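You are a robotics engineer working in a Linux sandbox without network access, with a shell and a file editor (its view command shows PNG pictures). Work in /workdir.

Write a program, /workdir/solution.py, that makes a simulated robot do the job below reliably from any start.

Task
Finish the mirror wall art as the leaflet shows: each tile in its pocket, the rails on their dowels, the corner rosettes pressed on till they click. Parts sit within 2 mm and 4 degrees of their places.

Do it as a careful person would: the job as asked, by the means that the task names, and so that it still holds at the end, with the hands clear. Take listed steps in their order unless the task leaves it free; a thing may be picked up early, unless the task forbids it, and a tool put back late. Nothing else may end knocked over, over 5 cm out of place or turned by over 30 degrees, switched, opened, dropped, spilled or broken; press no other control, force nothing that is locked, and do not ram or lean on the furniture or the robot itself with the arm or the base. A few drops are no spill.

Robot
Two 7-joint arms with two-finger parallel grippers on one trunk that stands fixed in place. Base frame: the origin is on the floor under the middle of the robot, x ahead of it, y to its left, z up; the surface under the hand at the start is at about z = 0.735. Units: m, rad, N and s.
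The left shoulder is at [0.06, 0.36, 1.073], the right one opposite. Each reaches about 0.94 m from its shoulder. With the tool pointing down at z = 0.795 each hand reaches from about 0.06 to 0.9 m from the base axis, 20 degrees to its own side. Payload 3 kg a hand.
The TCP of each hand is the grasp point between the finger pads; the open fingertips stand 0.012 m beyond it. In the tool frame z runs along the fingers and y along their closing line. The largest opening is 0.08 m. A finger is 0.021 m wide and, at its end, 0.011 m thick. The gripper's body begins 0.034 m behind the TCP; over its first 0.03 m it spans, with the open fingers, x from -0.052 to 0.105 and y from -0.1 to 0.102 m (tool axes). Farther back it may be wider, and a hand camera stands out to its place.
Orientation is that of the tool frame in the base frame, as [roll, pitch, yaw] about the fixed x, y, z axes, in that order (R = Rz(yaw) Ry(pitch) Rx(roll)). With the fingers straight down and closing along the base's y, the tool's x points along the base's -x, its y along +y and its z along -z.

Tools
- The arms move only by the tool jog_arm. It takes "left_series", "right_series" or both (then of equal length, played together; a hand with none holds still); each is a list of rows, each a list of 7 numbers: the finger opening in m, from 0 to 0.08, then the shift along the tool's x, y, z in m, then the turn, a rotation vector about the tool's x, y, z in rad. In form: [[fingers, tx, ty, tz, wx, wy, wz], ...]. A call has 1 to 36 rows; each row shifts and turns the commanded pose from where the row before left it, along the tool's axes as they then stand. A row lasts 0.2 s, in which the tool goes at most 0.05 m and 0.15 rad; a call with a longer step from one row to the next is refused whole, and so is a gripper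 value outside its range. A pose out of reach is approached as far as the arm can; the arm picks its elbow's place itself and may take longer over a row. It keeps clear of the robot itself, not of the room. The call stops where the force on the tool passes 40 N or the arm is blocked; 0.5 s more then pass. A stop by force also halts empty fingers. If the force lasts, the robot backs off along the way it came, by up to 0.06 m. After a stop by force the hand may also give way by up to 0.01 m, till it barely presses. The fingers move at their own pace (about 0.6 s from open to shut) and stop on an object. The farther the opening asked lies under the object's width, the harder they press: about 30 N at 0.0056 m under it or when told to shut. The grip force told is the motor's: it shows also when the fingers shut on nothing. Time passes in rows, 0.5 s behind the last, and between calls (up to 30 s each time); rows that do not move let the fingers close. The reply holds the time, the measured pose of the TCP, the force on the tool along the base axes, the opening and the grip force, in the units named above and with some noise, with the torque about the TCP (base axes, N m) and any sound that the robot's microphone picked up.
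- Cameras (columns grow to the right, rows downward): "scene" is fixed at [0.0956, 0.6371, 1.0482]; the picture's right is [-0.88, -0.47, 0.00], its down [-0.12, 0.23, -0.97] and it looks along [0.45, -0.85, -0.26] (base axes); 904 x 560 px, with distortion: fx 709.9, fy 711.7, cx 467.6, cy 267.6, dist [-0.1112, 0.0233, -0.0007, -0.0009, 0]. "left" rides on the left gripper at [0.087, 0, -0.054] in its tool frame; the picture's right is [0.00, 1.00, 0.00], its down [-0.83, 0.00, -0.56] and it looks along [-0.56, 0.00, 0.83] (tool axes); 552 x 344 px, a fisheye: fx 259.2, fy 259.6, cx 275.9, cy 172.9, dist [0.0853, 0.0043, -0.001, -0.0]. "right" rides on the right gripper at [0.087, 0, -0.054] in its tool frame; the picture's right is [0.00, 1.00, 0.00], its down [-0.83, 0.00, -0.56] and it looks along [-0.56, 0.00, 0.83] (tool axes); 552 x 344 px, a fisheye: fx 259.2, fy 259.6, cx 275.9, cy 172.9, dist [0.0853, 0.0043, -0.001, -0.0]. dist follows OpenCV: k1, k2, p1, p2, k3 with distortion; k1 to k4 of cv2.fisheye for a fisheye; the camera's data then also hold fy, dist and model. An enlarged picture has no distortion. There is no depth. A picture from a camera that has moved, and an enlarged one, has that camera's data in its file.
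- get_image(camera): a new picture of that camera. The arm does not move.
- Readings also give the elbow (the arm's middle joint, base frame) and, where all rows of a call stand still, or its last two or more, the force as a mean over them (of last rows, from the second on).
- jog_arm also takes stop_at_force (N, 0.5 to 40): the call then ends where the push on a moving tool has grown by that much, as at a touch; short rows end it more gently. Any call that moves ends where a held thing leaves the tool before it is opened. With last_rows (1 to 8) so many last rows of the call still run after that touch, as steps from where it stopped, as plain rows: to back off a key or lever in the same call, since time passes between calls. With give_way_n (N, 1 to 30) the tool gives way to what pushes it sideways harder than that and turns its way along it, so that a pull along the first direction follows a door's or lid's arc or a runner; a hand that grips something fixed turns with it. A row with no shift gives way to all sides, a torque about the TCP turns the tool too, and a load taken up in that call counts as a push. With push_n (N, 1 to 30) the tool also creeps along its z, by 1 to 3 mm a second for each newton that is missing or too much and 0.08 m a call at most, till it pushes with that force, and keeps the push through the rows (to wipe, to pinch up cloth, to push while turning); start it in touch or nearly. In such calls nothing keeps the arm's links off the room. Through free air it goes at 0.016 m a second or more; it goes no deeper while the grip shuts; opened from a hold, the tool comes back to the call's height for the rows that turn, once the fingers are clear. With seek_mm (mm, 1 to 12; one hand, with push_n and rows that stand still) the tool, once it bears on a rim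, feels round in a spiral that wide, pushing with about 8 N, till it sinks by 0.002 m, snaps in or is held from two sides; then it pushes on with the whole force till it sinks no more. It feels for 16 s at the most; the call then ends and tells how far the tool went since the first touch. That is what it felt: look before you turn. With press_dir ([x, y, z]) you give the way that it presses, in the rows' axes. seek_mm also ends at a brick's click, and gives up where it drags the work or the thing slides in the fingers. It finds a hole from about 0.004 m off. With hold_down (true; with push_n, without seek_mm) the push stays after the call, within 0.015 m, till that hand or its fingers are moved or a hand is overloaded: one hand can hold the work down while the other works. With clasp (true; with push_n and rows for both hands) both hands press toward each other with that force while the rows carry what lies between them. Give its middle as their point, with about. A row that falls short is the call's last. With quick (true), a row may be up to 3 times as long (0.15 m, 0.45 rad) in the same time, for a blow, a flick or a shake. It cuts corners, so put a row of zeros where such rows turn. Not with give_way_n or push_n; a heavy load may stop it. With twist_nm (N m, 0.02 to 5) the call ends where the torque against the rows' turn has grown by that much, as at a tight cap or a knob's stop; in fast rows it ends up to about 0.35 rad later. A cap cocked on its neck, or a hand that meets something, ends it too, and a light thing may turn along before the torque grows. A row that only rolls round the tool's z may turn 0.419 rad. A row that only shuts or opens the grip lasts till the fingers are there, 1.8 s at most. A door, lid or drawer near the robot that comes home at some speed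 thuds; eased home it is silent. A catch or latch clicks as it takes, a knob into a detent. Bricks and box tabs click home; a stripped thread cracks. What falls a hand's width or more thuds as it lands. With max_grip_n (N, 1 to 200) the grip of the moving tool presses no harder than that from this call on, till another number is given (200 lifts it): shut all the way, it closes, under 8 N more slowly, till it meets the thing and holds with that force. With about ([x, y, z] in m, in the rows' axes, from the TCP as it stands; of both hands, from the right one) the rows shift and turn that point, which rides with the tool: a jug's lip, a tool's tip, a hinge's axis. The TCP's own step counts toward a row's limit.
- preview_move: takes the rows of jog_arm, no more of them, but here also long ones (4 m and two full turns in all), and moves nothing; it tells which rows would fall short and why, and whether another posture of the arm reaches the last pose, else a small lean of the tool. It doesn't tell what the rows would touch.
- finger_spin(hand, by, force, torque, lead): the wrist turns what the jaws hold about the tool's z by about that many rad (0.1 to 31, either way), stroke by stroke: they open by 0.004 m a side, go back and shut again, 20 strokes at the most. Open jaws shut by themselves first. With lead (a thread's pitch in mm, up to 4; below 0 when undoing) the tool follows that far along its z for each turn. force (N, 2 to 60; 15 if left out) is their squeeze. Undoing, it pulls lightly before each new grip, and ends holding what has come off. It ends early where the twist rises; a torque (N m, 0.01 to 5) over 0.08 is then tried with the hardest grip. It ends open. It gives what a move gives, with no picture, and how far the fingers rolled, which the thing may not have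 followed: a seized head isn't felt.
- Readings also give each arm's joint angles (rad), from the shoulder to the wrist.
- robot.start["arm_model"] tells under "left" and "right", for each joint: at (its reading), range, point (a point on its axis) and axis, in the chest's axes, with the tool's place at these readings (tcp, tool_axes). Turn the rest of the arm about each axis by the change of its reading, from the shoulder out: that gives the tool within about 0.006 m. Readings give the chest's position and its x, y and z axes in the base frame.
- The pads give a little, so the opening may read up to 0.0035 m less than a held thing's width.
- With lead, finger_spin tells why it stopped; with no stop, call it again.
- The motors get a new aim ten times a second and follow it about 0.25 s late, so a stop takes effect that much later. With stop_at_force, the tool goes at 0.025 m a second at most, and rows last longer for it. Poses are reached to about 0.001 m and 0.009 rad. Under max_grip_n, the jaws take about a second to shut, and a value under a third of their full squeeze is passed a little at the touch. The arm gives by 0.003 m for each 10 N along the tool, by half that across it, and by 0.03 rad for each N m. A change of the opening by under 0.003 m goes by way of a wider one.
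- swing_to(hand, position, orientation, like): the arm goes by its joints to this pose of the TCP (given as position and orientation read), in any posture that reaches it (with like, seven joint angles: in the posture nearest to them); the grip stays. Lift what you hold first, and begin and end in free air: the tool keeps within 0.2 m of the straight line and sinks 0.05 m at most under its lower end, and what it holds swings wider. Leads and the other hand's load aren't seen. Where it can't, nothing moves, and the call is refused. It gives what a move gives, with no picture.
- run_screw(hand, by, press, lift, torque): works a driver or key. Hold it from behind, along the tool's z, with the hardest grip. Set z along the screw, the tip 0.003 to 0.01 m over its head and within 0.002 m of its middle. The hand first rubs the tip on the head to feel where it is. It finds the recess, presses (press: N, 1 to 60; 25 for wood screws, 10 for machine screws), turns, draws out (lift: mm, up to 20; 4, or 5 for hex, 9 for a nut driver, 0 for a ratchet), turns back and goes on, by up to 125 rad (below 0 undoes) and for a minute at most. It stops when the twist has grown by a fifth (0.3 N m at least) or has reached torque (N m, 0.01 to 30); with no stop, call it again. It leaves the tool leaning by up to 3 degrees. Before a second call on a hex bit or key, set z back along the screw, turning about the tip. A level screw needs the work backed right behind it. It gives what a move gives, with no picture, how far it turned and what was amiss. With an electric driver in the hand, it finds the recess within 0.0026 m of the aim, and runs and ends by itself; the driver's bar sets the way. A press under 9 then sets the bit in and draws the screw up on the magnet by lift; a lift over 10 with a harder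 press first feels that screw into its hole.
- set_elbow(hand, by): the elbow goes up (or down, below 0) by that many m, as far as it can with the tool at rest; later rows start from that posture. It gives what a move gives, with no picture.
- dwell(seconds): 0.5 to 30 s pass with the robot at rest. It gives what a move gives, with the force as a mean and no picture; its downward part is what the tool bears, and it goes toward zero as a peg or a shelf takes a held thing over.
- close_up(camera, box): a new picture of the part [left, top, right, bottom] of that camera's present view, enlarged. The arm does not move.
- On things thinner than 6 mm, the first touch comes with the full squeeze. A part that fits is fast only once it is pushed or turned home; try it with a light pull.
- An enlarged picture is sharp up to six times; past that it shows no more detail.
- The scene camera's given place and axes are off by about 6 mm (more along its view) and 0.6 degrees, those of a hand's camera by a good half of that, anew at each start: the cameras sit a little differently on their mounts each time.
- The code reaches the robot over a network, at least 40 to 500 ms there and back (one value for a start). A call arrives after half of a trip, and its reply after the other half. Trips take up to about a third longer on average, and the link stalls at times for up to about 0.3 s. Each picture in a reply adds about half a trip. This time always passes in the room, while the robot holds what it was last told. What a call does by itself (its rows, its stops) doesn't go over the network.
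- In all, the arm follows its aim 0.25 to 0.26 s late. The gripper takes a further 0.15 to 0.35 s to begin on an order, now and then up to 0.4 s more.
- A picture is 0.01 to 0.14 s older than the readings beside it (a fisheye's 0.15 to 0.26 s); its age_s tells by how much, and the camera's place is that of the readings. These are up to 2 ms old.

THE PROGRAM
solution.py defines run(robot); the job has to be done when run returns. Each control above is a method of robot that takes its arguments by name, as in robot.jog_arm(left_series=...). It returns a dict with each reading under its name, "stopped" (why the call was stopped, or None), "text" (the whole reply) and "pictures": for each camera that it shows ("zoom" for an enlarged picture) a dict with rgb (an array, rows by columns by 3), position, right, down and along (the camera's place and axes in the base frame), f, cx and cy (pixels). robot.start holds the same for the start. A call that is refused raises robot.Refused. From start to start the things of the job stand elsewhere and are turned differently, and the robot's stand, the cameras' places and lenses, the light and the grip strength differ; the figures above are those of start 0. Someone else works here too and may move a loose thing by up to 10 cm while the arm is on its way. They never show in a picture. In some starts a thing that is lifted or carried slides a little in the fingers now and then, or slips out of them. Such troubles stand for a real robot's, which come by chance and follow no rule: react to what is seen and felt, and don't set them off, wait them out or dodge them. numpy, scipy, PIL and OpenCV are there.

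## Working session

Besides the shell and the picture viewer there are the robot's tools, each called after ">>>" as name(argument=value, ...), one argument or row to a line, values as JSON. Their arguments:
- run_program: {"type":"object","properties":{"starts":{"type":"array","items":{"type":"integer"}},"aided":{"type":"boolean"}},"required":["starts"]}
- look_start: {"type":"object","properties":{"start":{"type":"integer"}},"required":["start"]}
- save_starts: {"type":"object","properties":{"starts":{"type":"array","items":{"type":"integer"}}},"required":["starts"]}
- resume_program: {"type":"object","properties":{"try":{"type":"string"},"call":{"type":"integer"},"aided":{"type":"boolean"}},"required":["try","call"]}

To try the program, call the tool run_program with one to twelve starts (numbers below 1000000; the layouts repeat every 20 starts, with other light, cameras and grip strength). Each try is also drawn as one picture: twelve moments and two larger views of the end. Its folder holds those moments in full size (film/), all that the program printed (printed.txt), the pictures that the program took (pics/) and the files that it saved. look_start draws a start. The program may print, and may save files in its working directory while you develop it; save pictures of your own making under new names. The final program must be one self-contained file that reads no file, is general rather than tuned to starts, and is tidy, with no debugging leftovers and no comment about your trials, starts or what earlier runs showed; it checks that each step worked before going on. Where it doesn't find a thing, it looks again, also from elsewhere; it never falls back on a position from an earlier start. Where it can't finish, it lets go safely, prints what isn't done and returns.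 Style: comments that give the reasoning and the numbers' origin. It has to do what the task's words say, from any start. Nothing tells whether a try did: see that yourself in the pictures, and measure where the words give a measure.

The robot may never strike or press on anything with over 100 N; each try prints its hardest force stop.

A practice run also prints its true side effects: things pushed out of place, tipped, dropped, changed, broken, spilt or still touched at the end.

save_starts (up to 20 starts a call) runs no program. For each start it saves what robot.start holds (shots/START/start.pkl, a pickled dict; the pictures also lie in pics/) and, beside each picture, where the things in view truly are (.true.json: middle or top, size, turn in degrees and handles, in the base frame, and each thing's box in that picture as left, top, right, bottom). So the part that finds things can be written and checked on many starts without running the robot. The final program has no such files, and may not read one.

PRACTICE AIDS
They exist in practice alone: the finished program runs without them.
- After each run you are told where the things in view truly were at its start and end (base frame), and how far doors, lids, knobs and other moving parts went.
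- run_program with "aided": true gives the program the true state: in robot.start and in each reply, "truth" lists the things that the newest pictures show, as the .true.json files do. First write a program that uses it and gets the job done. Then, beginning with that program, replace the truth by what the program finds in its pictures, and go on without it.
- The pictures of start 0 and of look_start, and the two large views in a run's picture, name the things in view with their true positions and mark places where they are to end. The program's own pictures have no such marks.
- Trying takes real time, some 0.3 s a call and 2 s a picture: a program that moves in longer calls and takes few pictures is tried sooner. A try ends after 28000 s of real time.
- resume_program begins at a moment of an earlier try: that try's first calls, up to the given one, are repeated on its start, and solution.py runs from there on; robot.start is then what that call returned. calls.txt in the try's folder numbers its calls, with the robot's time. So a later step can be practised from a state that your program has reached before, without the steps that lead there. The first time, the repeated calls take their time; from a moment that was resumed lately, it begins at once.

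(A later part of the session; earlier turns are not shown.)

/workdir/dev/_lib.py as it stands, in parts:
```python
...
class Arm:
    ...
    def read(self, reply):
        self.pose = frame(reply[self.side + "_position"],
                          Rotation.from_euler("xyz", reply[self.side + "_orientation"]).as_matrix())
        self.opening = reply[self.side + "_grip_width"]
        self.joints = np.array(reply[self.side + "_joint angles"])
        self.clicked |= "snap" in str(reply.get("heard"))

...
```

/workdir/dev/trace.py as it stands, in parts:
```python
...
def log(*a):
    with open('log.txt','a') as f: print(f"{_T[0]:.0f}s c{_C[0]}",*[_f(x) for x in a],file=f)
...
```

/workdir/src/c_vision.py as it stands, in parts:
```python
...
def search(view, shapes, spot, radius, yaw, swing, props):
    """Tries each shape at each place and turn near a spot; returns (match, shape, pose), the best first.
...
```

>>> run_program(
  starts=[104,106,112,118,111,113,114,100,101,102,103,105],
  aided=true,
)

```text
start 104: the program ran to its end; ended at 1367 s after 671 calls; force stops 0; side effects: none; picture: runs/048_start104/film.png
truly, at the start (base frame, m): painted art panel middle [0.355, -0.243, 0.745], turned -87.0 degrees; gold mirror tile middle [0.607, 0.153, 0.742], turned 65.0 degrees; black mirror tile middle [0.513, -0.06, 0.742], turned -76.0 degrees; silver mirror tile middle [0.479, 0.216, 0.742], turned -27.0 degrees; silver mirror tile middle [0.29, 0.064, 0.742], turned 80.0 degrees; gold mirror tile middle [0.285, -0.013, 0.742], turned -89.0 degrees; silver mirror tile middle [0.417, 0.018, 0.742], turned -55.0 degrees; black mirror tile middle [0.347, 0.188, 0.742], turned -111.0 degrees; black mirror tile middle [0.505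, 0.152, 0.742], turned 35.0 degrees; silver mirror tile middle [0.429, 0.164, 0.742], turned -9.0 degrees; gold mirror tile middle [0.349, -0.006, 0.742], turned -88.0 degrees; long frame rail middle [0.361, -0.434, 0.746], turned 3.0 degrees; long frame rail middle [0.422, -0.508, 0.746], turned -1.0 degrees; short frame rail middle [0.312, -0.623, 0.746], turned 3.0 degrees; short frame rail middle [0.428, -0.563, 0.746], turned 5.0 degrees; corner rosette middle [0.578, -0.104, 0.754], turned -129.0 degrees
truly, at the end (base frame, m): painted art panel middle [0.354, -0.243, 0.745], turned -87.0 degrees; gold mirror tile middle [0.376, -0.162, 0.758], turned -75.0 degrees; black mirror tile middle [0.386, -0.198, 0.758], turned -74.0 degrees; silver mirror tile middle [0.398, -0.243, 0.758], turned -75.0 degrees; silver mirror tile middle [0.334, -0.17, 0.758], turned -75.0 degrees; gold mirror tile middle [0.348, -0.216, 0.758], turned -75.0 degrees; silver mirror tile middle [0.361, -0.269, 0.758], turned -75.0 degrees; black mirror tile middle [0.373, -0.31, 0.758], turned -75.0 degrees; black mirror tile middle [0.309, -0.238, 0.758], turned -75.0 degrees; silver mirror tile middle [0.322, -0.286, 0.758], turned -75.0 degrees; gold mirror tile middle [0.33, -0.321, 0.758], turned -75.0 degrees; long frame rail middle [0.45, -0.238, 0.755], turned 93.0 degrees; long frame rail middle [0.259, -0.248, 0.755], turned -87.0 degrees; short frame rail middle [0.362, -0.379, 0.755], turned 3.0 degrees; short frame rail middle [0.347, -0.108, 0.755], turned 3.0 degrees; corner rosette middle [0.251, -0.113, 0.763], turned -126.0 degrees
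Looking again: the silver tile 53 x 30 has been moved.
Looking again: the black tile 40 x 20 is not in its seat.
The wall art is finished.

start 106: the program ran to its end; ended at 1213 s after 527 calls; force stops 0; side effects: none; picture: runs/048_start106/film.png
truly, at the start (base frame, m): painted art panel middle [0.34, -0.18, 0.745], turned -91.0 degrees; gold mirror tile middle [0.544, 0.116, 0.742], turned 153.0 degrees; black mirror tile middle [0.243, 0.05, 0.742], turned 98.0 degrees; silver mirror tile middle [0.306, 0.274, 0.742], turned 23.0 degrees; silver mirror tile middle [0.556, -0.001, 0.742], turned 83.0 degrees; gold mirror tile middle [0.319, 0.109, 0.742], turned -13.0 degrees; silver mirror tile middle [0.443, 0.021, 0.742], turned 92.0 degrees; black mirror tile middle [0.469, 0.131, 0.742], turned 178.0 degrees; black mirror tile middle [0.31, 0.021, 0.742], turned 86.0 degrees; silver mirror tile middle [0.369, 0.019, 0.742], turned -40.0 degrees; gold mirror tile middle [0.443, 0.219, 0.742], turned -136.0 degrees; long frame rail middle [0.411, -0.38, 0.746], turned 5.0 degrees; long frame rail middle [0.423, -0.436, 0.746], turned 2.0 degrees; short frame rail middle [0.392, -0.483, 0.746], turned 2.0 degrees; short frame rail middle [0.377, -0.535, 0.746], turned 9.0 degrees; corner rosette middle [0.647, 0.087, 0.754], turned 97.0 degrees
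truly, at the end (base frame, m): painted art panel middle [0.341, -0.18, 0.745], turned -91.0 degrees; gold mirror tile middle [0.369, -0.101, 0.758], turned -80.0 degrees; black mirror tile middle [0.375, -0.139, 0.758], turned -79.0 degrees; silver mirror tile middle [0.385, -0.184, 0.758], turned -79.0 degrees; silver mirror tile middle [0.327, -0.105, 0.758], turned -80.0 degrees; gold mirror tile middle [0.336, -0.153, 0.758], turned -79.0 degrees; silver mirror tile middle [0.346, -0.206, 0.758], turned -79.0 degrees; black mirror tile middle [0.354, -0.249, 0.758], turned -79.0 degrees; black mirror tile middle [0.296, -0.17, 0.758], turned -79.0 degrees; silver mirror tile middle [0.304, -0.219, 0.758], turned -79.0 degrees; gold mirror tile middle [0.311, -0.255, 0.758], turned -79.0 degrees; long frame rail middle [0.437, -0.182, 0.755], turned 89.0 degrees; long frame rail middle [0.245, -0.178, 0.755], turned 88.0 degrees; short frame rail middle [0.343, -0.044, 0.755], turned -1.0 degrees; short frame rail middle [0.337, -0.315, 0.755], turned -1.0 degrees; corner rosette middle [0.242, -0.314, 0.763], turned -84.0 degrees
The wall art is finished.

start 112: the program ran to its end; ended at 1245 s after 612 calls; force stops 0; side effects: none; picture: runs/048_start112/film.png
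truly, at the start (base frame, m): painted art panel middle [0.345, -0.18, 0.745], turned -88.0 degrees; gold mirror tile middle [0.524, 0.176, 0.742], turned -106.0 degrees; black mirror tile middle [0.538, -0.081, 0.742], turned 26.0 degrees; silver mirror tile middle [0.444, 0.087, 0.742], turned -105.0 degrees; silver mirror tile middle [0.275, 0.3, 0.742], turned -60.0 degrees; gold mirror tile middle [0.261, 0.062, 0.742], turned 95.0 degrees; silver mirror tile middle [0.661, 0.157, 0.742], turned -107.0 degrees; black mirror tile middle [0.467, 0.228, 0.742], turned 85.0 degrees; black mirror tile middle [0.394, 0.258, 0.742], turned -169.0 degrees; silver mirror tile middle [0.374, 0.057, 0.742], turned -90.0 degrees; gold mirror tile middle [0.251, 0.215, 0.742], turned -16.0 degrees; long frame rail middle [0.37, -0.389, 0.746], turned 0.0 degrees; long frame rail middle [0.382, -0.425, 0.746], turned 0.0 degrees; short frame rail middle [0.309, -0.471, 0.746], turned -5.0 degrees; short frame rail middle [0.449, -0.521, 0.746], turned -1.0 degrees; corner rosette middle [0.376, 0.119, 0.754], turned -161.0 degrees
truly, at the end (base frame, m): painted art panel middle [0.346, -0.18, 0.745], turned -88.0 degrees; gold mirror tile middle [0.369, -0.099, 0.758], turned -76.0 degrees; black mirror tile middle [0.378, -0.137, 0.758], turned -76.0 degrees; silver mirror tile middle [0.389, -0.181, 0.758], turned -76.0 degrees; silver mirror tile middle [0.327, -0.107, 0.758], turned -76.0 degrees; gold mirror tile middle [0.34, -0.152, 0.758], turned -76.0 degrees; silver mirror tile middle [0.352, -0.207, 0.758], turned -76.0 degrees; black mirror tile middle [0.363, -0.247, 0.758], turned -76.0 degrees; black mirror tile middle [0.299, -0.174, 0.758], turned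 -76.0 degrees; silver mirror tile middle [0.312, -0.222, 0.758], turned -76.0 degrees; gold mirror tile middle [0.321, -0.257, 0.758], turned -76.0 degrees; long frame rail middle [0.441, -0.176, 0.755], turned 92.0 degrees; long frame rail middle [0.249, -0.183, 0.755], turned 92.0 degrees; short frame rail middle [0.351, -0.316, 0.755], turned 2.0 degrees; short frame rail middle [0.342, -0.044, 0.755], turned 2.0 degrees; corner rosette middle [0.245, -0.047, 0.763], turned -159.0 degrees
Looking again: the black tile 61 x 30 has been moved.
Looking again: the panel has moved.
The wall art is finished.

start 118: the program ran to its end; ended at 1032 s after 532 calls; force stops 0; side effects: none; picture: runs/048_start118/film.png
truly, at the start (base frame, m): painted art panel middle [0.349, -0.23, 0.745], turned -91.0 degrees; gold mirror tile middle [0.385, 0.195, 0.742], turned 52.0 degrees; black mirror tile middle [0.452, 0.121, 0.742], turned -7.0 degrees; silver mirror tile middle [0.269, 0.075, 0.742], turned -98.0 degrees; silver mirror tile middle [0.328, 0.086, 0.742], turned 154.0 degrees; gold mirror tile middle [0.543, 0.054, 0.742], turned -108.0 degrees; silver mirror tile middle [0.669, -0.026, 0.742], turned 16.0 degrees; black mirror tile middle [0.471, 0.026, 0.742], turned 75.0 degrees; black mirror tile middle [0.323, 0.226, 0.742], turned -70.0 degrees; silver mirror tile middle [0.624, 0.148, 0.742], turned 129.0 degrees; gold mirror tile middle [0.399, -0.03, 0.742], turned -19.0 degrees; long frame rail middle [0.388, -0.421, 0.746], turned -5.0 degrees; long frame rail middle [0.382, -0.475, 0.746], turned 0.0 degrees; short frame rail middle [0.376, -0.622, 0.746], turned -3.0 degrees; short frame rail middle [0.323, -0.54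, 0.746], turned -15.0 degrees; corner rosette middle [0.577, -0.079, 0.754], turned 140.0 degrees
truly, at the end (base frame, m): painted art panel middle [0.349, -0.229, 0.745], turned -91.0 degrees; gold mirror tile middle [0.376, -0.149, 0.758], turned -79.0 degrees; black mirror tile middle [0.384, -0.187, 0.758], turned -78.0 degrees; silver mirror tile middle [0.393, -0.232, 0.758], turned -79.0 degrees; silver mirror tile middle [0.333, -0.154, 0.758], turned -79.0 degrees; gold mirror tile middle [0.344, -0.201, 0.758], turned -79.0 degrees; silver mirror tile middle [0.355, -0.256, 0.758], turned -79.0 degrees; black mirror tile middle [0.364, -0.299, 0.758], turned -79.0 degrees; black mirror tile middle [0.304, -0.222, 0.758], turned -79.0 degrees; silver mirror tile middle [0.312, -0.268, 0.758], turned -79.0 degrees; gold mirror tile middle [0.32, -0.305, 0.758], turned -78.0 degrees; long frame rail middle [0.445, -0.23, 0.755], turned 90.0 degrees; long frame rail middle [0.253, -0.228, 0.755], turned 89.0 degrees; short frame rail middle [0.35, -0.093, 0.755], turned -1.0 degrees; short frame rail middle [0.348, -0.365, 0.755], turned -1.0 degrees; corner rosette middle [0.446, -0.094, 0.763], turned 139.0 degrees
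The wall art is finished.

start 111: the program ran to its end; ended at 902 s after 497 calls; force stops 0; side effects: none; picture: runs/048_start111/film.png
truly, at the start (base frame, m): painted art panel middle [0.362, -0.19, 0.745], turned -88.0 degrees; gold mirror tile middle [0.416, 0.263, 0.742], turned 179.0 degrees; black mirror tile middle [0.23, 0.017, 0.742], turned -108.0 degrees; silver mirror tile middle [0.294, 0.07, 0.742], turned 92.0 degrees; silver mirror tile middle [0.354, 0.095, 0.742], turned -30.0 degrees; gold mirror tile middle [0.37, 0.176, 0.742], turned 42.0 degrees; silver mirror tile middle [0.562, 0.172, 0.742], turned 66.0 degrees; black mirror tile middle [0.567, -0.018, 0.742], turned -162.0 degrees; black mirror tile middle [0.495, 0.093, 0.742], turned 139.0 degrees; silver mirror tile middle [0.455, 0.184, 0.742], turned -91.0 degrees; gold mirror tile middle [0.643, 0.09, 0.742], turned -55.0 degrees; long frame rail middle [0.351, -0.378, 0.746], turned -1.0 degrees; long frame rail middle [0.414, -0.421, 0.746], turned 1.0 degrees; short frame rail middle [0.315, -0.48, 0.746], turned -6.0 degrees; short frame rail middle [0.314, -0.56, 0.746], turned -3.0 degrees; corner rosette middle [0.292, 0.0, 0.754], turned -1.0 degrees
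truly, at the end (base frame, m): painted art panel middle [0.362, -0.19, 0.745], turned -88.0 degrees; gold mirror tile middle [0.385, -0.108, 0.758], turned -76.0 degrees; black mirror tile middle [0.394, -0.145, 0.758], turned -77.0 degrees; silver mirror tile middle [0.405, -0.191, 0.758], turned -76.0 degrees; silver mirror tile middle [0.343, -0.115, 0.758], turned -76.0 degrees; gold mirror tile middle [0.356, -0.162, 0.758], turned -76.0 degrees; silver mirror tile middle [0.369, -0.216, 0.758], turned -76.0 degrees; black mirror tile middle [0.38, -0.257, 0.758], turned -76.0 degrees; black mirror tile middle [0.316, -0.184, 0.758], turned -76.0 degrees; silver mirror tile middle [0.327, -0.23, 0.758], turned -76.0 degrees; gold mirror tile middle [0.336, -0.267, 0.758], turned -76.0 degrees; long frame rail middle [0.458, -0.186, 0.755], turned 92.0 degrees; long frame rail middle [0.266, -0.193, 0.755], turned 92.0 degrees; short frame rail middle [0.367, -0.326, 0.755], turned 2.0 degrees; short frame rail middle [0.357, -0.053, 0.755], turned 2.0 degrees; corner rosette middle [0.463, -0.322, 0.763], turned -44.0 degrees
The wall art is finished.

start 113: the program ran to its end; ended at 1253 s after 650 calls; force stops 0; side effects: none; picture: runs/048_start113/film.png
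truly, at the start (base frame, m): painted art panel middle [0.351, -0.175, 0.745], turned -90.0 degrees; gold mirror tile middle [0.44, 0.011, 0.742], turned -24.0 degrees; black mirror tile middle [0.506, -0.19, 0.742], turned -10.0 degrees; silver mirror tile middle [0.538, 0.116, 0.742], turned -132.0 degrees; silver mirror tile middle [0.26, 0.1, 0.742], turned 66.0 degrees; gold mirror tile middle [0.444, 0.065, 0.742], turned 2.0 degrees; silver mirror tile middle [0.334, 0.17, 0.742], turned -150.0 degrees; black mirror tile middle [0.598, 0.19, 0.742], turned 86.0 degrees; black mirror tile middle [0.282, 0.277, 0.742], turned 109.0 degrees; silver mirror tile middle [0.356, 0.052, 0.742], turned -150.0 degrees; gold mirror tile middle [0.413, 0.231, 0.742], turned 173.0 degrees; long frame rail middle [0.383, -0.375, 0.746], turned 5.0 degrees; long frame rail middle [0.39, -0.433, 0.746], turned 0.0 degrees; short frame rail middle [0.332, -0.488, 0.746], turned 3.0 degrees; short frame rail middle [0.381, -0.554, 0.746], turned 18.0 degrees; corner rosette middle [0.513, 0.18, 0.754], turned 3.0 degrees
truly, at the end (base frame, m): painted art panel middle [0.351, -0.176, 0.745], turned -90.0 degrees; gold mirror tile middle [0.376, -0.096, 0.758], turned -78.0 degrees; black mirror tile middle [0.384, -0.133, 0.758], turned -78.0 degrees; silver mirror tile middle [0.394, -0.177, 0.758], turned -78.0 degrees; silver mirror tile middle [0.334, -0.101, 0.758], turned -78.0 degrees; gold mirror tile middle [0.345, -0.148, 0.758], turned -78.0 degrees; silver mirror tile middle [0.357, -0.202, 0.758], turned -78.0 degrees; black mirror tile middle [0.366, -0.244, 0.758], turned -77.0 degrees; black mirror tile middle [0.305, -0.168, 0.758], turned -78.0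 degrees; silver mirror tile middle [0.315, -0.216, 0.758], turned -78.0 degrees; gold mirror tile middle [0.322, -0.252, 0.758], turned -78.0 degrees; long frame rail middle [0.446, -0.175, 0.755], turned 90.0 degrees; long frame rail middle [0.255, -0.175, 0.755], turned 90.0 degrees; short frame rail middle [0.35, -0.311, 0.755], turned 0.0 degrees; short frame rail middle [0.351, -0.039, 0.755], turned 0.0 degrees; corner rosette middle [0.447, -0.311, 0.763], turned -42.0 degrees
Looking again: the black tile 61 x 30 has been moved.
Looking again: the black tile 55 x 24 has been moved.
Looking again: the black tile 55 x 24 has been moved.
Looking again: the black tile 55 x 24 has been moved.
Looking again: the black tile 55 x 24 has been moved.
Looking again: the black tile 55 x 24 has been moved.
The wall art is finished.

start 114: the program ran to its end; ended at 1639 s after 800 calls; force stops 0; side effects: none; picture: runs/048_start114/film.png
truly, at the start (base frame, m): painted art panel middle [0.375, -0.18, 0.745], turned -90.0 degrees; gold mirror tile middle [0.453, 0.252, 0.742], turned 60.0 degrees; black mirror tile middle [0.386, 0.274, 0.742], turned 78.0 degrees; silver mirror tile middle [0.242, 0.276, 0.742], turned 158.0 degrees; silver mirror tile middle [0.385, 0.102, 0.742], turned 57.0 degrees; gold mirror tile middle [0.447, 0.139, 0.742], turned 83.0 degrees; silver mirror tile middle [0.296, 0.025, 0.742], turned -168.0 degrees; black mirror tile middle [0.674, 0.097, 0.742], turned 103.0 degrees; black mirror tile middle [0.351, 0.196, 0.742], turned 1.0 degrees; silver mirror tile middle [0.426, 0.03, 0.742], turned -168.0 degrees; gold mirror tile middle [0.259, 0.106, 0.742], turned 136.0 degrees; long frame rail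 middle [0.392, -0.389, 0.746], turned 1.0 degrees; long frame rail middle [0.377, -0.433, 0.746], turned -1.0 degrees; short frame rail middle [0.227, -0.433, 0.746], turned -91.0 degrees; short frame rail middle [0.36, -0.516, 0.746], turned 11.0 degrees; corner rosette middle [0.575, 0.009, 0.754], turned -30.0 degrees
truly, at the end (base frame, m): painted art panel middle [0.376, -0.18, 0.745], turned -90.0 degrees; gold mirror tile middle [0.402, -0.1, 0.758], turned -78.0 degrees; black mirror tile middle [0.41, -0.137, 0.758], turned -78.0 degrees; silver mirror tile middle [0.42, -0.183, 0.758], turned -78.0 degrees; silver mirror tile middle [0.36, -0.105, 0.758], turned -78.0 degrees; gold mirror tile middle [0.371, -0.153, 0.758], turned -78.0 degrees; silver mirror tile middle [0.381, -0.206, 0.758], turned -78.0 degrees; black mirror tile middle [0.391, -0.249, 0.758], turned -78.0 degrees; black mirror tile middle [0.331, -0.172, 0.758], turned -79.0 degrees; silver mirror tile middle [0.34, -0.22, 0.758], turned -78.0 degrees; gold mirror tile middle [0.347, -0.256, 0.758], turned -78.0 degrees; long frame rail middle [0.472, -0.18, 0.755], turned 90.0 degrees; long frame rail middle [0.28, -0.18, 0.755], turned 90.0 degrees; short frame rail middle [0.376, -0.044, 0.755], turned 0.0 degrees; short frame rail middle [0.375, -0.316, 0.755], turned 0.0 degrees; corner rosette middle [0.472, -0.316, 0.763], turned -75.0 degrees
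Looking again: the short rail has slipped out of the hand.
Looking again: the left arm falls short.
Looking again: the left arm falls short.
Looking again: the left arm falls short.
Looking again: the left arm falls short.
The wall art is finished.

start 100: the program ran to its end; ended at 898 s after 498 calls; force stops 0; side effects: none; picture: runs/048_start100/film.png
truly, at the start (base frame, m): painted art panel middle [0.496, -0.216, 0.745], turned 87.0 degrees; gold mirror tile middle [0.769, 0.035, 0.742], turned 25.0 degrees; black mirror tile middle [0.544, 0.107, 0.742], turned 154.0 degrees; silver mirror tile middle [0.538, 0.032, 0.742], turned -12.0 degrees; silver mirror tile middle [0.641, 0.139, 0.742], turned 71.0 degrees; gold mirror tile middle [0.364, 0.021, 0.742], turned -7.0 degrees; silver mirror tile middle [0.429, 0.11, 0.742], turned 172.0 degrees; black mirror tile middle [0.606, -0.013, 0.742], turned -86.0 degrees; black mirror tile middle [0.345, -0.056, 0.742], turned 98.0 degrees; silver mirror tile middle [0.461, 0.212, 0.742], turned 128.0 degrees; gold mirror tile middle [0.445, 0.019, 0.742], turned 39.0 degrees; long frame rail middle [0.479, -0.412, 0.746], turned -178.0 degrees; long frame rail middle [0.506, -0.463, 0.746], turned 0.0 degrees; short frame rail middle [0.489, -0.528, 0.746], turned 5.0 degrees; short frame rail middle [0.444, -0.598, 0.746], turned -163.0 degrees; corner rosette middle [0.68, -0.032, 0.754], turned -91.0 degrees
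truly, at the end (base frame, m): painted art panel middle [0.496, -0.216, 0.745], turned 87.0 degrees; gold mirror tile middle [0.465, -0.293, 0.758], turned 99.0 degrees; black mirror tile middle [0.46, -0.258, 0.758], turned 99.0 degrees; silver mirror tile middle [0.453, -0.212, 0.758], turned 99.0 degrees; silver mirror tile middle [0.508, -0.292, 0.758], turned 99.0 degrees; gold mirror tile middle [0.501, -0.244, 0.758], turned 99.0 degrees; silver mirror tile middle [0.491, -0.189, 0.758], turned 99.0 degrees; black mirror tile middle [0.485, -0.146, 0.758], turned 99.0 degrees; black mirror tile middle [0.541, -0.227, 0.758], turned 99.0 degrees; silver mirror tile middle [0.534, -0.179, 0.758], turned 99.0 degrees; gold mirror tile middle [0.529, -0.142, 0.758], turned 99.0 degrees; long frame rail middle [0.4, -0.21, 0.755], turned -93.0 degrees; long frame rail middle [0.592, -0.222, 0.755], turned 87.0 degrees; short frame rail middle [0.489, -0.352, 0.755], turned -3.0 degrees; short frame rail middle [0.504, -0.08, 0.755], turned 176.0 degrees; corner rosette middle [0.6, -0.086, 0.763], turned -96.0 degrees
Looking again: the black tile 40 x 20 has been moved.
The wall art is finished.

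start 101: the program ran to its end; ended at 1289 s after 616 calls; force stops 0; side effects: none; picture: runs/048_start101/film.png
truly, at the start (base frame, m): painted art panel middle [0.415, -0.267, 0.745], turned -93.0 degrees; gold mirror tile middle [0.424, 0.177, 0.742], turned -62.0 degrees; black mirror tile middle [0.584, 0.0, 0.742], turned -149.0 degrees; silver mirror tile middle [0.719, 0.025, 0.742], turned 3.0 degrees; silver mirror tile middle [0.347, 0.128, 0.742], turned 58.0 degrees; gold mirror tile middle [0.442, -0.042, 0.742], turned 76.0 degrees; silver mirror tile middle [0.448, 0.098, 0.742], turned -109.0 degrees; black mirror tile middle [0.599, -0.108, 0.742], turned 162.0 degrees; black mirror tile middle [0.612, 0.095, 0.742], turned 164.0 degrees; silver mirror tile middle [0.375, 0.043, 0.742], turned -31.0 degrees; gold mirror tile middle [0.334, -0.058, 0.742], turned -149.0 degrees; long frame rail middle [0.524, -0.459, 0.746], turned 177.0 degrees; long frame rail middle [0.401, -0.521, 0.746], turned 178.0 degrees; short frame rail middle [0.388, -0.579, 0.746], turned 8.0 degrees; short frame rail middle [0.466, -0.654, 0.746], turned -161.0 degrees; corner rosette middle [0.511, -0.038, 0.754], turned 111.0 degrees
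truly, at the end (base frame, m): painted art panel middle [0.415, -0.266, 0.745], turned -93.0 degrees; gold mirror tile middle [0.444, -0.188, 0.758], turned -81.0 degrees; black mirror tile middle [0.451, -0.226, 0.758], turned -81.0 degrees; silver mirror tile middle [0.458, -0.271, 0.758], turned -81.0 degrees; silver mirror tile middle [0.403, -0.19, 0.758], turned -81.0 degrees; gold mirror tile middle [0.411, -0.239, 0.758], turned -81.0 degrees; silver mirror tile middle [0.419, -0.293, 0.758], turned -81.0 degrees; black mirror tile middle [0.426, -0.336, 0.758], turned -81.0 degrees; black mirror tile middle [0.37, -0.257, 0.758], turned -81.0 degrees; silver mirror tile middle [0.377, -0.304, 0.758], turned -81.0 degrees; gold mirror tile middle [0.383, -0.341, 0.758], turned -81.0 degrees; long frame rail middle [0.511, -0.272, 0.755], turned -93.0 degrees; long frame rail middle [0.318, -0.261, 0.755], turned -93.0 degrees; short frame rail middle [0.408, -0.402, 0.755], turned -3.0 degrees; short frame rail middle [0.423, -0.13, 0.755], turned 177.0 degrees; corner rosette middle [0.311, -0.397, 0.763], turned 59.0 degrees
Looking again: the black tile 40 x 20 has been moved.
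Looking again: no part for step 5 is found.
Looking again: the short rail has slipped out of the hand.
The wall art is finished.

start 102: the program ran to its end; ended at 1137 s after 528 calls; force stops 0; side effects: none; picture: runs/048_start102/film.png
truly, at the start (base frame, m): painted art panel middle [0.52, -0.246, 0.745], turned -91.0 degrees; gold mirror tile middle [0.56, 0.038, 0.742], turned 77.0 degrees; black mirror tile middle [0.526, 0.158, 0.742], turned -17.0 degrees; silver mirror tile middle [0.743, 0.126, 0.742], turned 119.0 degrees; silver mirror tile middle [0.409, 0.055, 0.742], turned 97.0 degrees; gold mirror tile middle [0.415, 0.238, 0.742], turned -152.0 degrees; silver mirror tile middle [0.473, 0.059, 0.742], turned -129.0 degrees; black mirror tile middle [0.709, -0.053, 0.742], turned 150.0 degrees; black mirror tile middle [0.39, 0.152, 0.742], turned 126.0 degrees; silver mirror tile middle [0.732, 0.06, 0.742], turned -153.0 degrees; gold mirror tile middle [0.45, -0.041, 0.742], turned -28.0 degrees; long frame rail middle [0.532, -0.424, 0.746], turned 0.0 degrees; long frame rail middle [0.567, -0.473, 0.746], turned -5.0 degrees; short frame rail middle [0.546, -0.556, 0.746], turned 0.0 degrees; short frame rail middle [0.539, -0.612, 0.746], turned 8.0 degrees; corner rosette middle [0.639, 0.024, 0.754], turned 89.0 degrees
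truly, at the end (base frame, m): painted art panel middle [0.52, -0.246, 0.745], turned -91.0 degrees; gold mirror tile middle [0.547, -0.166, 0.758], turned -78.0 degrees; black mirror tile middle [0.554, -0.203, 0.758], turned -79.0 degrees; silver mirror tile middle [0.563, -0.249, 0.758], turned -78.0 degrees; silver mirror tile middle [0.504, -0.17, 0.758], turned -79.0 degrees; gold mirror tile middle [0.514, -0.219, 0.758], turned -79.0 degrees; silver mirror tile middle [0.526, -0.272, 0.758], turned -78.0 degrees; black mirror tile middle [0.535, -0.315, 0.758], turned -79.0 degrees; black mirror tile middle [0.475, -0.237, 0.758], turned -79.0 degrees; silver mirror tile middle [0.484, -0.284, 0.758], turned -79.0 degrees; gold mirror tile middle [0.491, -0.323, 0.758], turned -79.0 degrees; long frame rail middle [0.424, -0.245, 0.755], turned 90.0 degrees; long frame rail middle [0.616, -0.247, 0.755], turned 90.0 degrees; short frame rail middle [0.518, -0.382, 0.755], turned -1.0 degrees; short frame rail middle [0.521, -0.11, 0.755], turned 0.0 degrees; corner rosette middle [0.426, -0.109, 0.763], turned 89.0 degrees
Looking again: the black tile 61 x 30 has been moved.
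The wall art is finished.

start 103: the program ran to its end; ended at 898 s after 506 calls; force stops 0; side effects: none; picture: runs/048_start103/film.png
truly, at the start (base frame, m): painted art panel middle [0.528, -0.231, 0.745], turned 86.0 degrees; gold mirror tile middle [0.533, 0.242, 0.742], turned -162.0 degrees; black mirror tile middle [0.619, 0.003, 0.742], turned 15.0 degrees; silver mirror tile middle [0.831, 0.017, 0.742], turned 41.0 degrees; silver mirror tile middle [0.428, 0.094, 0.742], turned -88.0 degrees; gold mirror tile middle [0.448, -0.015, 0.742], turned 34.0 degrees; silver mirror tile middle [0.404, 0.223, 0.742], turned 113.0 degrees; black mirror tile middle [0.492, 0.162, 0.742], turned 2.0 degrees; black mirror tile middle [0.518, 0.073, 0.742], turned 4.0 degrees; silver mirror tile middle [0.707, 0.068, 0.742], turned 29.0 degrees; gold mirror tile middle [0.732, -0.094, 0.742], turned -89.0 degrees; long frame rail middle [0.526, -0.422, 0.746], turned -2.0 degrees; long frame rail middle [0.518, -0.469, 0.746], turned -4.0 degrees; short frame rail middle [0.474, -0.538, 0.746], turned -2.0 degrees; short frame rail middle [0.486, -0.597, 0.746], turned -7.0 degrees; corner rosette middle [0.588, 0.081, 0.754], turned -92.0 degrees
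truly, at the end (base frame, m): painted art panel middle [0.528, -0.232, 0.745], turned 87.0 degrees; gold mirror tile middle [0.497, -0.309, 0.758], turned 99.0 degrees; black mirror tile middle [0.492, -0.272, 0.758], turned 99.0 degrees; silver mirror tile middle [0.485, -0.227, 0.758], turned 99.0 degrees; silver mirror tile middle [0.54, -0.307, 0.758], turned 99.0 degrees; gold mirror tile middle [0.533, -0.26, 0.758], turned 99.0 degrees; silver mirror tile middle [0.523, -0.206, 0.758], turned 99.0 degrees; black mirror tile middle [0.517, -0.163, 0.758], turned 99.0 degrees; black mirror tile middle [0.573, -0.242, 0.758], turned 99.0 degrees; silver mirror tile middle [0.566, -0.195, 0.758], turned 99.0 degrees; gold mirror tile middle [0.56, -0.157, 0.758], turned 99.0 degrees; long frame rail middle [0.433, -0.227, 0.755], turned 87.0 degrees; long frame rail middle [0.624, -0.238, 0.755], turned 87.0 degrees; short frame rail middle [0.52, -0.368, 0.755], turned -3.0 degrees; short frame rail middle [0.536, -0.096, 0.755], turned -4.0 degrees; corner rosette middle [0.44, -0.091, 0.763], turned -96.0 degrees
The wall art is finished.

start 105: the program ran to its end; ended at 1044 s after 596 calls; force stops 0; side effects: none; picture: runs/048_start105/film.png
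truly, at the start (base frame, m): painted art panel middle [0.525, -0.23, 0.745], turned -90.0 degrees; gold mirror tile middle [0.656, 0.037, 0.742], turned -180.0 degrees; black mirror tile middle [0.605, 0.192, 0.742], turned -70.0 degrees; silver mirror tile middle [0.409, -0.031, 0.742], turned 23.0 degrees; silver mirror tile middle [0.421, 0.202, 0.742], turned -11.0 degrees; gold mirror tile middle [0.545, -0.018, 0.742], turned 108.0 degrees; silver mirror tile middle [0.562, 0.123, 0.742], turned 74.0 degrees; black mirror tile middle [0.428, 0.054, 0.742], turned 96.0 degrees; black mirror tile middle [0.377, -0.158, 0.742], turned 100.0 degrees; silver mirror tile middle [0.485, 0.051, 0.742], turned 82.0 degrees; gold mirror tile middle [0.714, 0.102, 0.742], turned -5.0 degrees; long frame rail middle [0.509, -0.421, 0.746], turned 3.0 degrees; long frame rail middle [0.595, -0.467, 0.746], turned -1.0 degrees; short frame rail middle [0.572, -0.512, 0.746], turned 5.0 degrees; short frame rail middle [0.505, -0.562, 0.746], turned 5.0 degrees; corner rosette middle [0.704, -0.172, 0.754], turned 40.0 degrees
truly, at the end (base frame, m): painted art panel middle [0.529, -0.229, 0.745], turned -89.0 degrees; gold mirror tile middle [0.554, -0.15, 0.758], turned -77.0 degrees; black mirror tile middle [0.561, -0.185, 0.758], turned -77.0 degrees; silver mirror tile middle [0.573, -0.232, 0.758], turned -77.0 degrees; silver mirror tile middle [0.51, -0.155, 0.758], turned -77.0 degrees; gold mirror tile middle [0.523, -0.201, 0.758], turned -77.0 degrees; silver mirror tile middle [0.534, -0.255, 0.758], turned -77.0 degrees; black mirror tile middle [0.545, -0.297, 0.758], turned -77.0 degrees; black mirror tile middle [0.483, -0.222, 0.758], turned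 -77.0 degrees; silver mirror tile middle [0.494, -0.27, 0.758], turned -77.0 degrees; gold mirror tile middle [0.502, -0.307, 0.758], turned -77.0 degrees; long frame rail middle [0.433, -0.231, 0.755], turned 91.0 degrees; long frame rail middle [0.625, -0.227, 0.755], turned 91.0 degrees; short frame rail middle [0.532, -0.365, 0.755], turned 2.0 degrees; short frame rail middle [0.526, -0.094, 0.755], turned 1.0 degrees; corner rosette middle [0.622, -0.091, 0.763], turned 42.0 degrees
Looking again: the rosette does not go in.
Looking again: the rosette has been moved.
The wall art is finished.
```

```bash
cd /workdir; grep -n "TROUBLE" runs/048_start{104,112,113,114,101,105,100,102}/log.txt | cut -c1-160; echo; grep -B12 "TROUBLE" runs/048_start113/log.txt | cut -c1-200 | grep -v "state\|lower" | tail -70
```

```text
runs/048_start104/log.txt:71:223s c118 TROUBLE the silver tile 53 x 30 has been moved
runs/048_start104/log.txt:121:395s c203 TROUBLE the black tile 40 x 20 is not in its seat
runs/048_start112/log.txt:74:288s c132 TROUBLE the black tile 61 x 30 has been moved
runs/048_start112/log.txt:303:1013s c490 TROUBLE the panel has moved
runs/048_start113/log.txt:79:221s c121 TROUBLE the black tile 61 x 30 has been moved
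runs/048_start113/log.txt:158:444s c242 TROUBLE the black tile 55 x 24 has been moved
runs/048_start113/log.txt:169:498s c268 TROUBLE the black tile 55 x 24 has been moved
runs/048_start113/log.txt:181:560s c296 TROUBLE the black tile 55 x 24 has been moved
runs/048_start113/log.txt:192:617s c322 TROUBLE the black tile 55 x 24 has been moved
runs/048_start113/log.txt:203:677s c348 TROUBLE the black tile 55 x 24 has been moved
runs/048_start114/log.txt:239:793s c385 TROUBLE the short rail has slipped out of the hand
runs/048_start114/log.txt:261:890s c431 TROUBLE the left arm falls short
runs/048_start114/log.txt:282:982s c476 TROUBLE the left arm falls short
runs/048_start114/log.txt:303:1070s c519 TROUBLE the left arm falls short
runs/048_start114/log.txt:324:1155s c562 TROUBLE the left arm falls short
runs/048_start101/log.txt:87:307s c147 TROUBLE the black tile 40 x 20 has been moved
runs/048_start101/log.txt:260:877s c424 TROUBLE no part for step 5 is found
runs/048_start101/log.txt:277:980s c462 TROUBLE the short rail has slipped out of the hand
runs/048_start105/log.txt:384:907s c520 TROUBLE the rosette does not go in
runs/048_start105/log.txt:406:970s c556 TROUBLE the rosette has been moved
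runs/048_start100/log.txt:117:352s c188 TROUBLE the black tile 40 x 20 has been moved
runs/048_start102/log.txt:22:116s c48 TROUBLE the black tile 61 x 30 has been moved

202s c108     fit v28 panel 0.704 [-0.5, 0.0, -0.0, 0.0, -0.0, 0.0]
202s c108     fit v28 panel 0.707 [-0.5, 0.0, -0.0, 0.0, -0.0, -0.0]
205s c110   push True [0.4, -0.4, 0.2, -0.2, 0.3, -0.2]
211s c115     fit v29 panel 0.795 [-0.1, 0.1, -0.0, 0.0, -0.0, 0.2]
211s c115     fit v29 panel 0.796 [-0.1, 0.1, -0.0, 0.0, -0.0, 0.3]
211s c115     fit v29 silver tile 53 x 30 0.691 [-0.3, -0.3, -0.0, -0.0, -0.0, -0.5]
211s c115   check ['seat0'] True
216s c118  inspect v30 <black tile 61 x 30 0.62 [0.599, 0.192]> True [599.0, 191.7, 735.1, 86.8] [[0.5, 'black tile 55 x 24']]
216s c119 take right <black tile 61 x 30 0.62 [0.599, 0.192]> [0.0, 0.0, 16.2, -180.0] 0.042
221s c121     fit v31 black tile 61 x 30 0.515 [-0.2, -0.2, 0.0, 0.0, 0.0, -0.6]
221s c121 TROUBLE the black tile 61 x 30 has been moved
--
416s c226   push True [-0.2, 0.0, 0.2, 0.3, -0.0, -0.3]
422s c231     fit v54 panel 0.771 [0.2, -0.0, -0.0, 0.0, -0.0, 0.1]
422s c231     fit v54 panel 0.771 [0.2, -0.0, -0.0, 0.0, -0.0, 0.1]
422s c231     fit v54 silver tile 57 x 20 0.69 [-0.8, 0.1, -0.0, -0.0, -0.0, -0.6]
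422s c231   check ['seat6'] True
427s c234  inspect v55 <gold tile 58 x 24 0.62 [0.411, 0.232]> True [410.6, 231.7, 735.2, 173.1] [[0.42, 'silver tile 45 x 24']]
431s c237  inspect v56 <black tile 55 x 24 0.70 [0.282, 0.279]> True [281.5, 278.5, 735.0, 109.3] [[0.45, 'silver tile 45 x 24']]
438s c239    swing [-0.2, -0.3, 0.5, 2.5, 0.2, 0.9, -0.1] -> [0.1, -0.3, 0.2, 2.5, 0.1, 0.9, -0.7] off 0.009
438s c240 take right <black tile 55 x 24 0.70 [0.282, 0.279]> [0.0, 0.0, 21.0, -180.0] 0.036
444s c242     fit v57 black tile 55 x 24 0.529 [0.1, -0.0, -0.0, 0.0, 0.0, -0.1]
444s c242 TROUBLE the black tile 55 x 24 has been moved
448s c244 survey
477s c259     fit v64 panel 0.779 [1.0, 0.6, 0.0, 0.0, -0.0, 0.0]
477s c259     fit v64 panel 0.682 [-1.0, -0.6, 0.0, -0.0, 0.0, -0.0]
477s c259     fit v64 panel 0.779 [0.3, -0.2, 0.0, 0.0, -0.0, -0.0]
477s c259  room 0.212 -0.588 4 [350.4, -175.2, 735.0, -90.0] <long rail 0.83 [0.391, -0.434]> <long rail 0.66 [0.383, -0.375]> <rosette 0.71 [0.514, 0.18]> <silver tile 45 x 24 0.67 [0.359, 0.053]> <s
488s c262  inspect v65 <black tile 55 x 24 0.70 [0.281, 0.278]> True [281.4, 278.3, 734.9, 109.3] [[0.45, 'silver tile 45 x 24']]
492s c265  inspect v66 <gold tile 58 x 24 0.65 [0.411, 0.232]> True [410.8, 231.7, 735.0, 172.7] [[0.43, 'silver tile 45 x 24']]
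492s c266 take right <black tile 55 x 24 0.70 [0.281, 0.278]> [0.0, 0.0, 21.0, -180.0] 0.036
498s c268     fit v67 black tile 55 x 24 0.51 [-0.3, 0.5, -0.0, 0.0, 0.0, 1.7]
498s c268 TROUBLE the black tile 55 x 24 has been moved
502s c270 survey
531s c285     fit v74 panel 0.776 [1.0, 0.2, 0.0, 0.0, -0.0, -0.0]
531s c285     fit v74 panel 0.682 [-1.0, -0.2, 0.0, -0.0, 0.0, -0.0]
531s c285     fit v74 panel 0.776 [0.0, -0.4, 0.0, 0.0, -0.0, -0.0]
531s c285  room 0.21 -0.588 4 [350.0, -175.2, 735.0, -90.0] <long rail 0.83 [0.39, -0.433]> <long rail 0.88 [0.383, -0.375]> <rosette 0.73 [0.514, 0.18]> <rosette 0.75 [0.58, -0.378]> <short rail 0.65
543s c288  inspect v75 <gold tile 58 x 24 0.64 [0.411, 0.232]> True [411.0, 231.6, 735.1, 173.2] [[0.4, 'silver tile 45 x 24']]
547s c291  inspect v76 <black tile 55 x 24 0.70 [0.281, 0.279]> True [281.5, 278.5, 735.0, 109.3] [[0.45, 'silver tile 45 x 24']]
555s c293    swing [0.0, -0.3, 0.2, 2.5, 0.1, 0.9, -0.1] -> [0.1, -0.3, 0.2, 2.5, 0.1, 0.9, -0.7] off 0.017
555s c294 take right <black tile 55 x 24 0.70 [0.281, 0.279]> [0.0, 0.0, 21.0, -180.0] 0.036
560s c296     fit v77 black tile 55 x 24 0.516 [-0.8, -0.2, -0.0, 0.0, 0.0, 0.2]
560s c296 TROUBLE the black tile 55 x 24 has been moved
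564s c298 survey
595s c313     fit v84 panel 0.784 [-2.1, 0.4, 0.0, 0.0, -0.0, -0.0]
595s c313     fit v84 panel 0.689 [2.0, -0.3, 0.0, -0.0, 0.0, -0.0]
595s c313     fit v84 panel 0.784 [-0.0, 0.1, 0.0, 0.0, -0.0, 0.0]
595s c313  room 0.212 -0.588 4 [350.1, -175.2, 735.0, -90.0] <long rail 0.89 [0.39, -0.433]> <short rail 0.73 [0.333, -0.489]> <long rail 0.66 [0.384, -0.375]> <silver tile 45 x 24 0.68 [0.359, 0.054]
607s c316  inspect v85 <gold tile 58 x 24 0.63 [0.411, 0.232]> True [411.1, 231.8, 735.1, 173.0] [[0.43, 'silver tile 45 x 24']]
611s c319  inspect v86 <black tile 55 x 24 0.70 [0.281, 0.279]> True [281.5, 278.6, 734.9, 109.3] [[0.5, 'silver tile 45 x 24']]
611s c320 take right <black tile 55 x 24 0.70 [0.281, 0.279]> [0.0, 0.0, 21.0, -180.0] 0.036
617s c322     fit v87 black tile 55 x 24 0.512 [0.3, -0.0, -0.0, 0.0, -0.0, -0.2]
617s c322 TROUBLE the black tile 55 x 24 has been moved
621s c324 survey
652s c339     fit v94 panel 0.787 [1.1, 0.8, 0.0, 0.0, -0.0, -0.0]
652s c339     fit v94 panel 0.693 [-1.1, -0.8, 0.0, -0.0, 0.0, -0.0]
652s c339     fit v94 panel 0.787 [0.1, 0.5, 0.0, 0.0, -0.0, -0.0]
652s c339  room 0.212 -0.588 4 [350.6, -175.3, 735.0, -90.0] <long rail 0.86 [0.391, -0.433]> <long rail 0.83 [0.383, -0.375]> <rosette 0.71 [0.513, 0.18]> <rosette 0.74 [0.581, -0.378]> <silver tile 
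667s c342  inspect v95 <gold tile 58 x 24 0.64 [0.411, 0.232]> True [410.7, 231.7, 734.9, 172.7] [[0.43, 'silver tile 45 x 24']]
671s c345  inspect v96 <black tile 55 x 24 0.68 [0.281, 0.279]> True [281.5, 278.7, 734.9, 109.2] [[0.47, 'silver tile 45 x 24']]
671s c346 take right <black tile 55 x 24 0.68 [0.281, 0.279]> [0.0, 0.0, 21.0, -180.0] 0.036
677s c348     fit v97 black tile 55 x 24 0.514 [-0.7, 0.8, -0.0, 0.0, 0.0, 1.6]
677s c348 TROUBLE the black tile 55 x 24 has been moved
```

```bash
cd /workdir; cat > dev/an50.py <<'EOF'
import glob,re,ast,numpy as np
rows=[]
for f in sorted(glob.glob('runs/0[2-4]*_start*/log.txt')):
    L=open(f).read().split('\n')
    takes=[]
    for i,l in enumerate(L):
        m=re.search(r' take (\w+) <(.*?) (-?[\d.]+) (\[.*?\])>',l)
        if m:
            fit=next((x for x in L[i+1:i+8] if ' fit ' in x),None)
            if not fit: continue
            k=re.search(r'fit (v\d+) (.*) (-?[\d.]+) (\[.*\])',fit)
            if not k or k.group(2)!=m.group(2): continue
            takes.append((f.split('/')[1],m.group(2),float(m.group(3)),np.array(ast.literal_eval(m.group(4))),k.group(1),float(k.group(3)),ast.literal_eval(k.group(4))))
    for n,t in enumerate(takes):
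        nxt=next((u for u in takes[n+1:] if u[1]==t[1]),None)
        rows.append(t+(None if nxt is None else round(float(np.linalg.norm(nxt[3]-t[3]))*1e3),))
print(len(rows))
for r in sorted(rows,key=lambda r:r[5]):
    if r[5]<0.6: print(r[0],r[1],r[2],r[4],r[5],r[6],r[7])
EOF
python3 dev/an50.py
```

```text
871
034_start49 black tile 61 x 30 0.7 v62 0.02 [0.1, -0.0, 0.0, -0.0, -0.0, 0.0] 60
035_start67 rosette 0.76 v89 0.029 [0.0, 0.3, -0.0, -0.0, 0.0, -0.0] 85
048_start105 rosette 0.79 v113 0.029 [-0.4, 0.0, -0.0, -0.0, 0.0, 0.0] 64
031_start12 black tile 61 x 30 0.75 v25 0.035 [0.4, 0.3, -0.0, -0.0, -0.0, 0.6] 10
032_start18 silver tile 53 x 30 0.79 v29 0.035 [0.3, -0.7, 0.0, -0.0, 0.0, -0.3] 57
048_start112 black tile 61 x 30 0.67 v30 0.036 [-0.7, -0.0, 0.0, 0.0, -0.0, 0.7] 61
035_start70 gold tile 47 x 20 0.75 v43 0.037 [1.2, -0.1, -0.0, 0.0, -0.0, 1.3] 68
032_start4 silver tile 50 x 30 0.86 v22 0.04 [0.4, -0.0, 0.0, 0.0, -0.0, -0.7] 77
026_start24 long rail 0.88 v13 0.047 [0.0, 0.1, -0.0, -0.0, 0.0, -0.4] 87
048_start102 black tile 61 x 30 0.71 v17 0.049 [1.4, 0.7, -0.0, -0.0, -0.0, -0.8] 81
048_start101 black tile 40 x 20 0.79 v34 0.05 [-2.2, 1.8, 0.0, -0.0, 0.0, 1.5] 81
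035_start61 black tile 55 x 24 0.78 v72 0.064 [0.1, 0.4, -0.0, 0.0, -0.0, 0.7] 89
048_start100 black tile 40 x 20 0.7 v41 0.077 [2.4, 0.2, 0.0, -0.0, -0.0, 4.0] 51
030_start0 silver tile 50 x 30 0.82 v22 0.08 [-0.4, 0.7, -0.0, -0.0, -0.0, 1.2] 51
048_start104 silver tile 53 x 30 0.8 v29 0.094 [-0.8, -0.7, 0.0, 0.0, 0.0, -5.5] 75
024_start18 long rail 0.98 v13 0.191 [-0.0, -3.5, 0.0, 0.0, -0.0, -1.1] 94
037_start9 long rail 0.93 v17 0.307 [-0.0, 1.5, 0.0, 0.0, -0.0, 0.5] None
045_start2 long rail 0.62 v44 0.313 [0.0, 3.4, -0.0, -0.0, 0.0, -0.2] 84
035_start69 short rail 0.55 v94 0.328 [0.0, -0.5, 0.0, -0.0, 0.0, -0.1] 4
035_start69 short rail 0.57 v112 0.364 [-0.0, -0.2, 0.0, -0.0, -0.0, -0.1] 0
035_start64 short rail 0.56 v173 0.365 [0.0, -2.2, -0.0, 0.0, 0.0, 0.5] 0
035_start69 short rail 0.59 v85 0.373 [0.0, 0.5, 0.0, -0.0, 0.0, -0.0] 4
035_start64 short rail 0.54 v145 0.378 [0.0, -3.1, 0.0, 0.0, -0.0, -0.2] 1
035_start69 short rail 0.57 v130 0.378 [0.0, 0.3, 0.0, -0.0, 0.0, -0.0] 0
035_start64 short rail 0.54 v164 0.381 [-0.0, -2.8, 0.0, 0.0, 0.0, -0.1] 0
035_start69 short rail 0.57 v103 0.385 [-0.0, 0.2, 0.0, -0.0, -0.0, 0.0] 0
035_start69 short rail 0.58 v139 0.386 [0.0, 0.6, 0.0, 0.0, 0.0, -0.0] None
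035_start64 short rail 0.54 v127 0.388 [0.0, -2.8, 0.0, 0.0, 0.0, -0.2] 0
035_start64 short rail 0.53 v182 0.388 [-0.0, -2.9, 0.0, 0.0, 0.0, -0.1] None
035_start69 short rail 0.57 v121 0.392 [-0.0, 0.5, 0.0, -0.0, -0.0, -0.0] 0
035_start64 short rail 0.55 v136 0.394 [-0.0, -3.0, 0.0, 0.0, -0.0, -0.2] 0
035_start64 short rail 0.55 v118 0.397 [0.0, -2.9, 0.0, 0.0, -0.0, -0.2] 1
035_start64 short rail 0.57 v155 0.404 [-0.0, -3.7, 0.0, 0.0, 0.0, 0.1] 1
048_start113 black tile 55 x 24 0.7 v67 0.51 [-0.3, 0.5, -0.0, 0.0, 0.0, 1.7] 1
048_start113 black tile 55 x 24 0.7 v87 0.512 [0.3, -0.0, -0.0, 0.0, -0.0, -0.2] 0
048_start113 black tile 55 x 24 0.68 v97 0.514 [-0.7, 0.8, -0.0, 0.0, 0.0, 1.6] 1
048_start113 black tile 61 x 30 0.62 v31 0.515 [-0.2, -0.2, 0.0, 0.0, 0.0, -0.6] 0
048_start113 black tile 55 x 24 0.7 v77 0.516 [-0.8, -0.2, -0.0, 0.0, 0.0, 0.2] 0
048_start113 black tile 55 x 24 0.7 v57 0.529 [0.1, -0.0, -0.0, 0.0, 0.0, -0.1] 1
048_start113 black tile 55 x 24 0.65 v108 0.534 [-0.2, 1.0, -0.0, 0.0, 0.0, 1.8] None
048_start113 black tile 61 x 30 0.62 v40 0.544 [0.7, 0.9, -0.0, -0.0, 0.0, 1.3] None
047_start0 long rail 0.62 v32 0.583 [-0.0, -0.9, -2.5, 1.4, 2.5, 0.0] 408
035_start64 black tile 55 x 24 0.64 v65 0.586 [0.7, 0.2, -0.0, 0.0, 0.0, -0.2] None
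```

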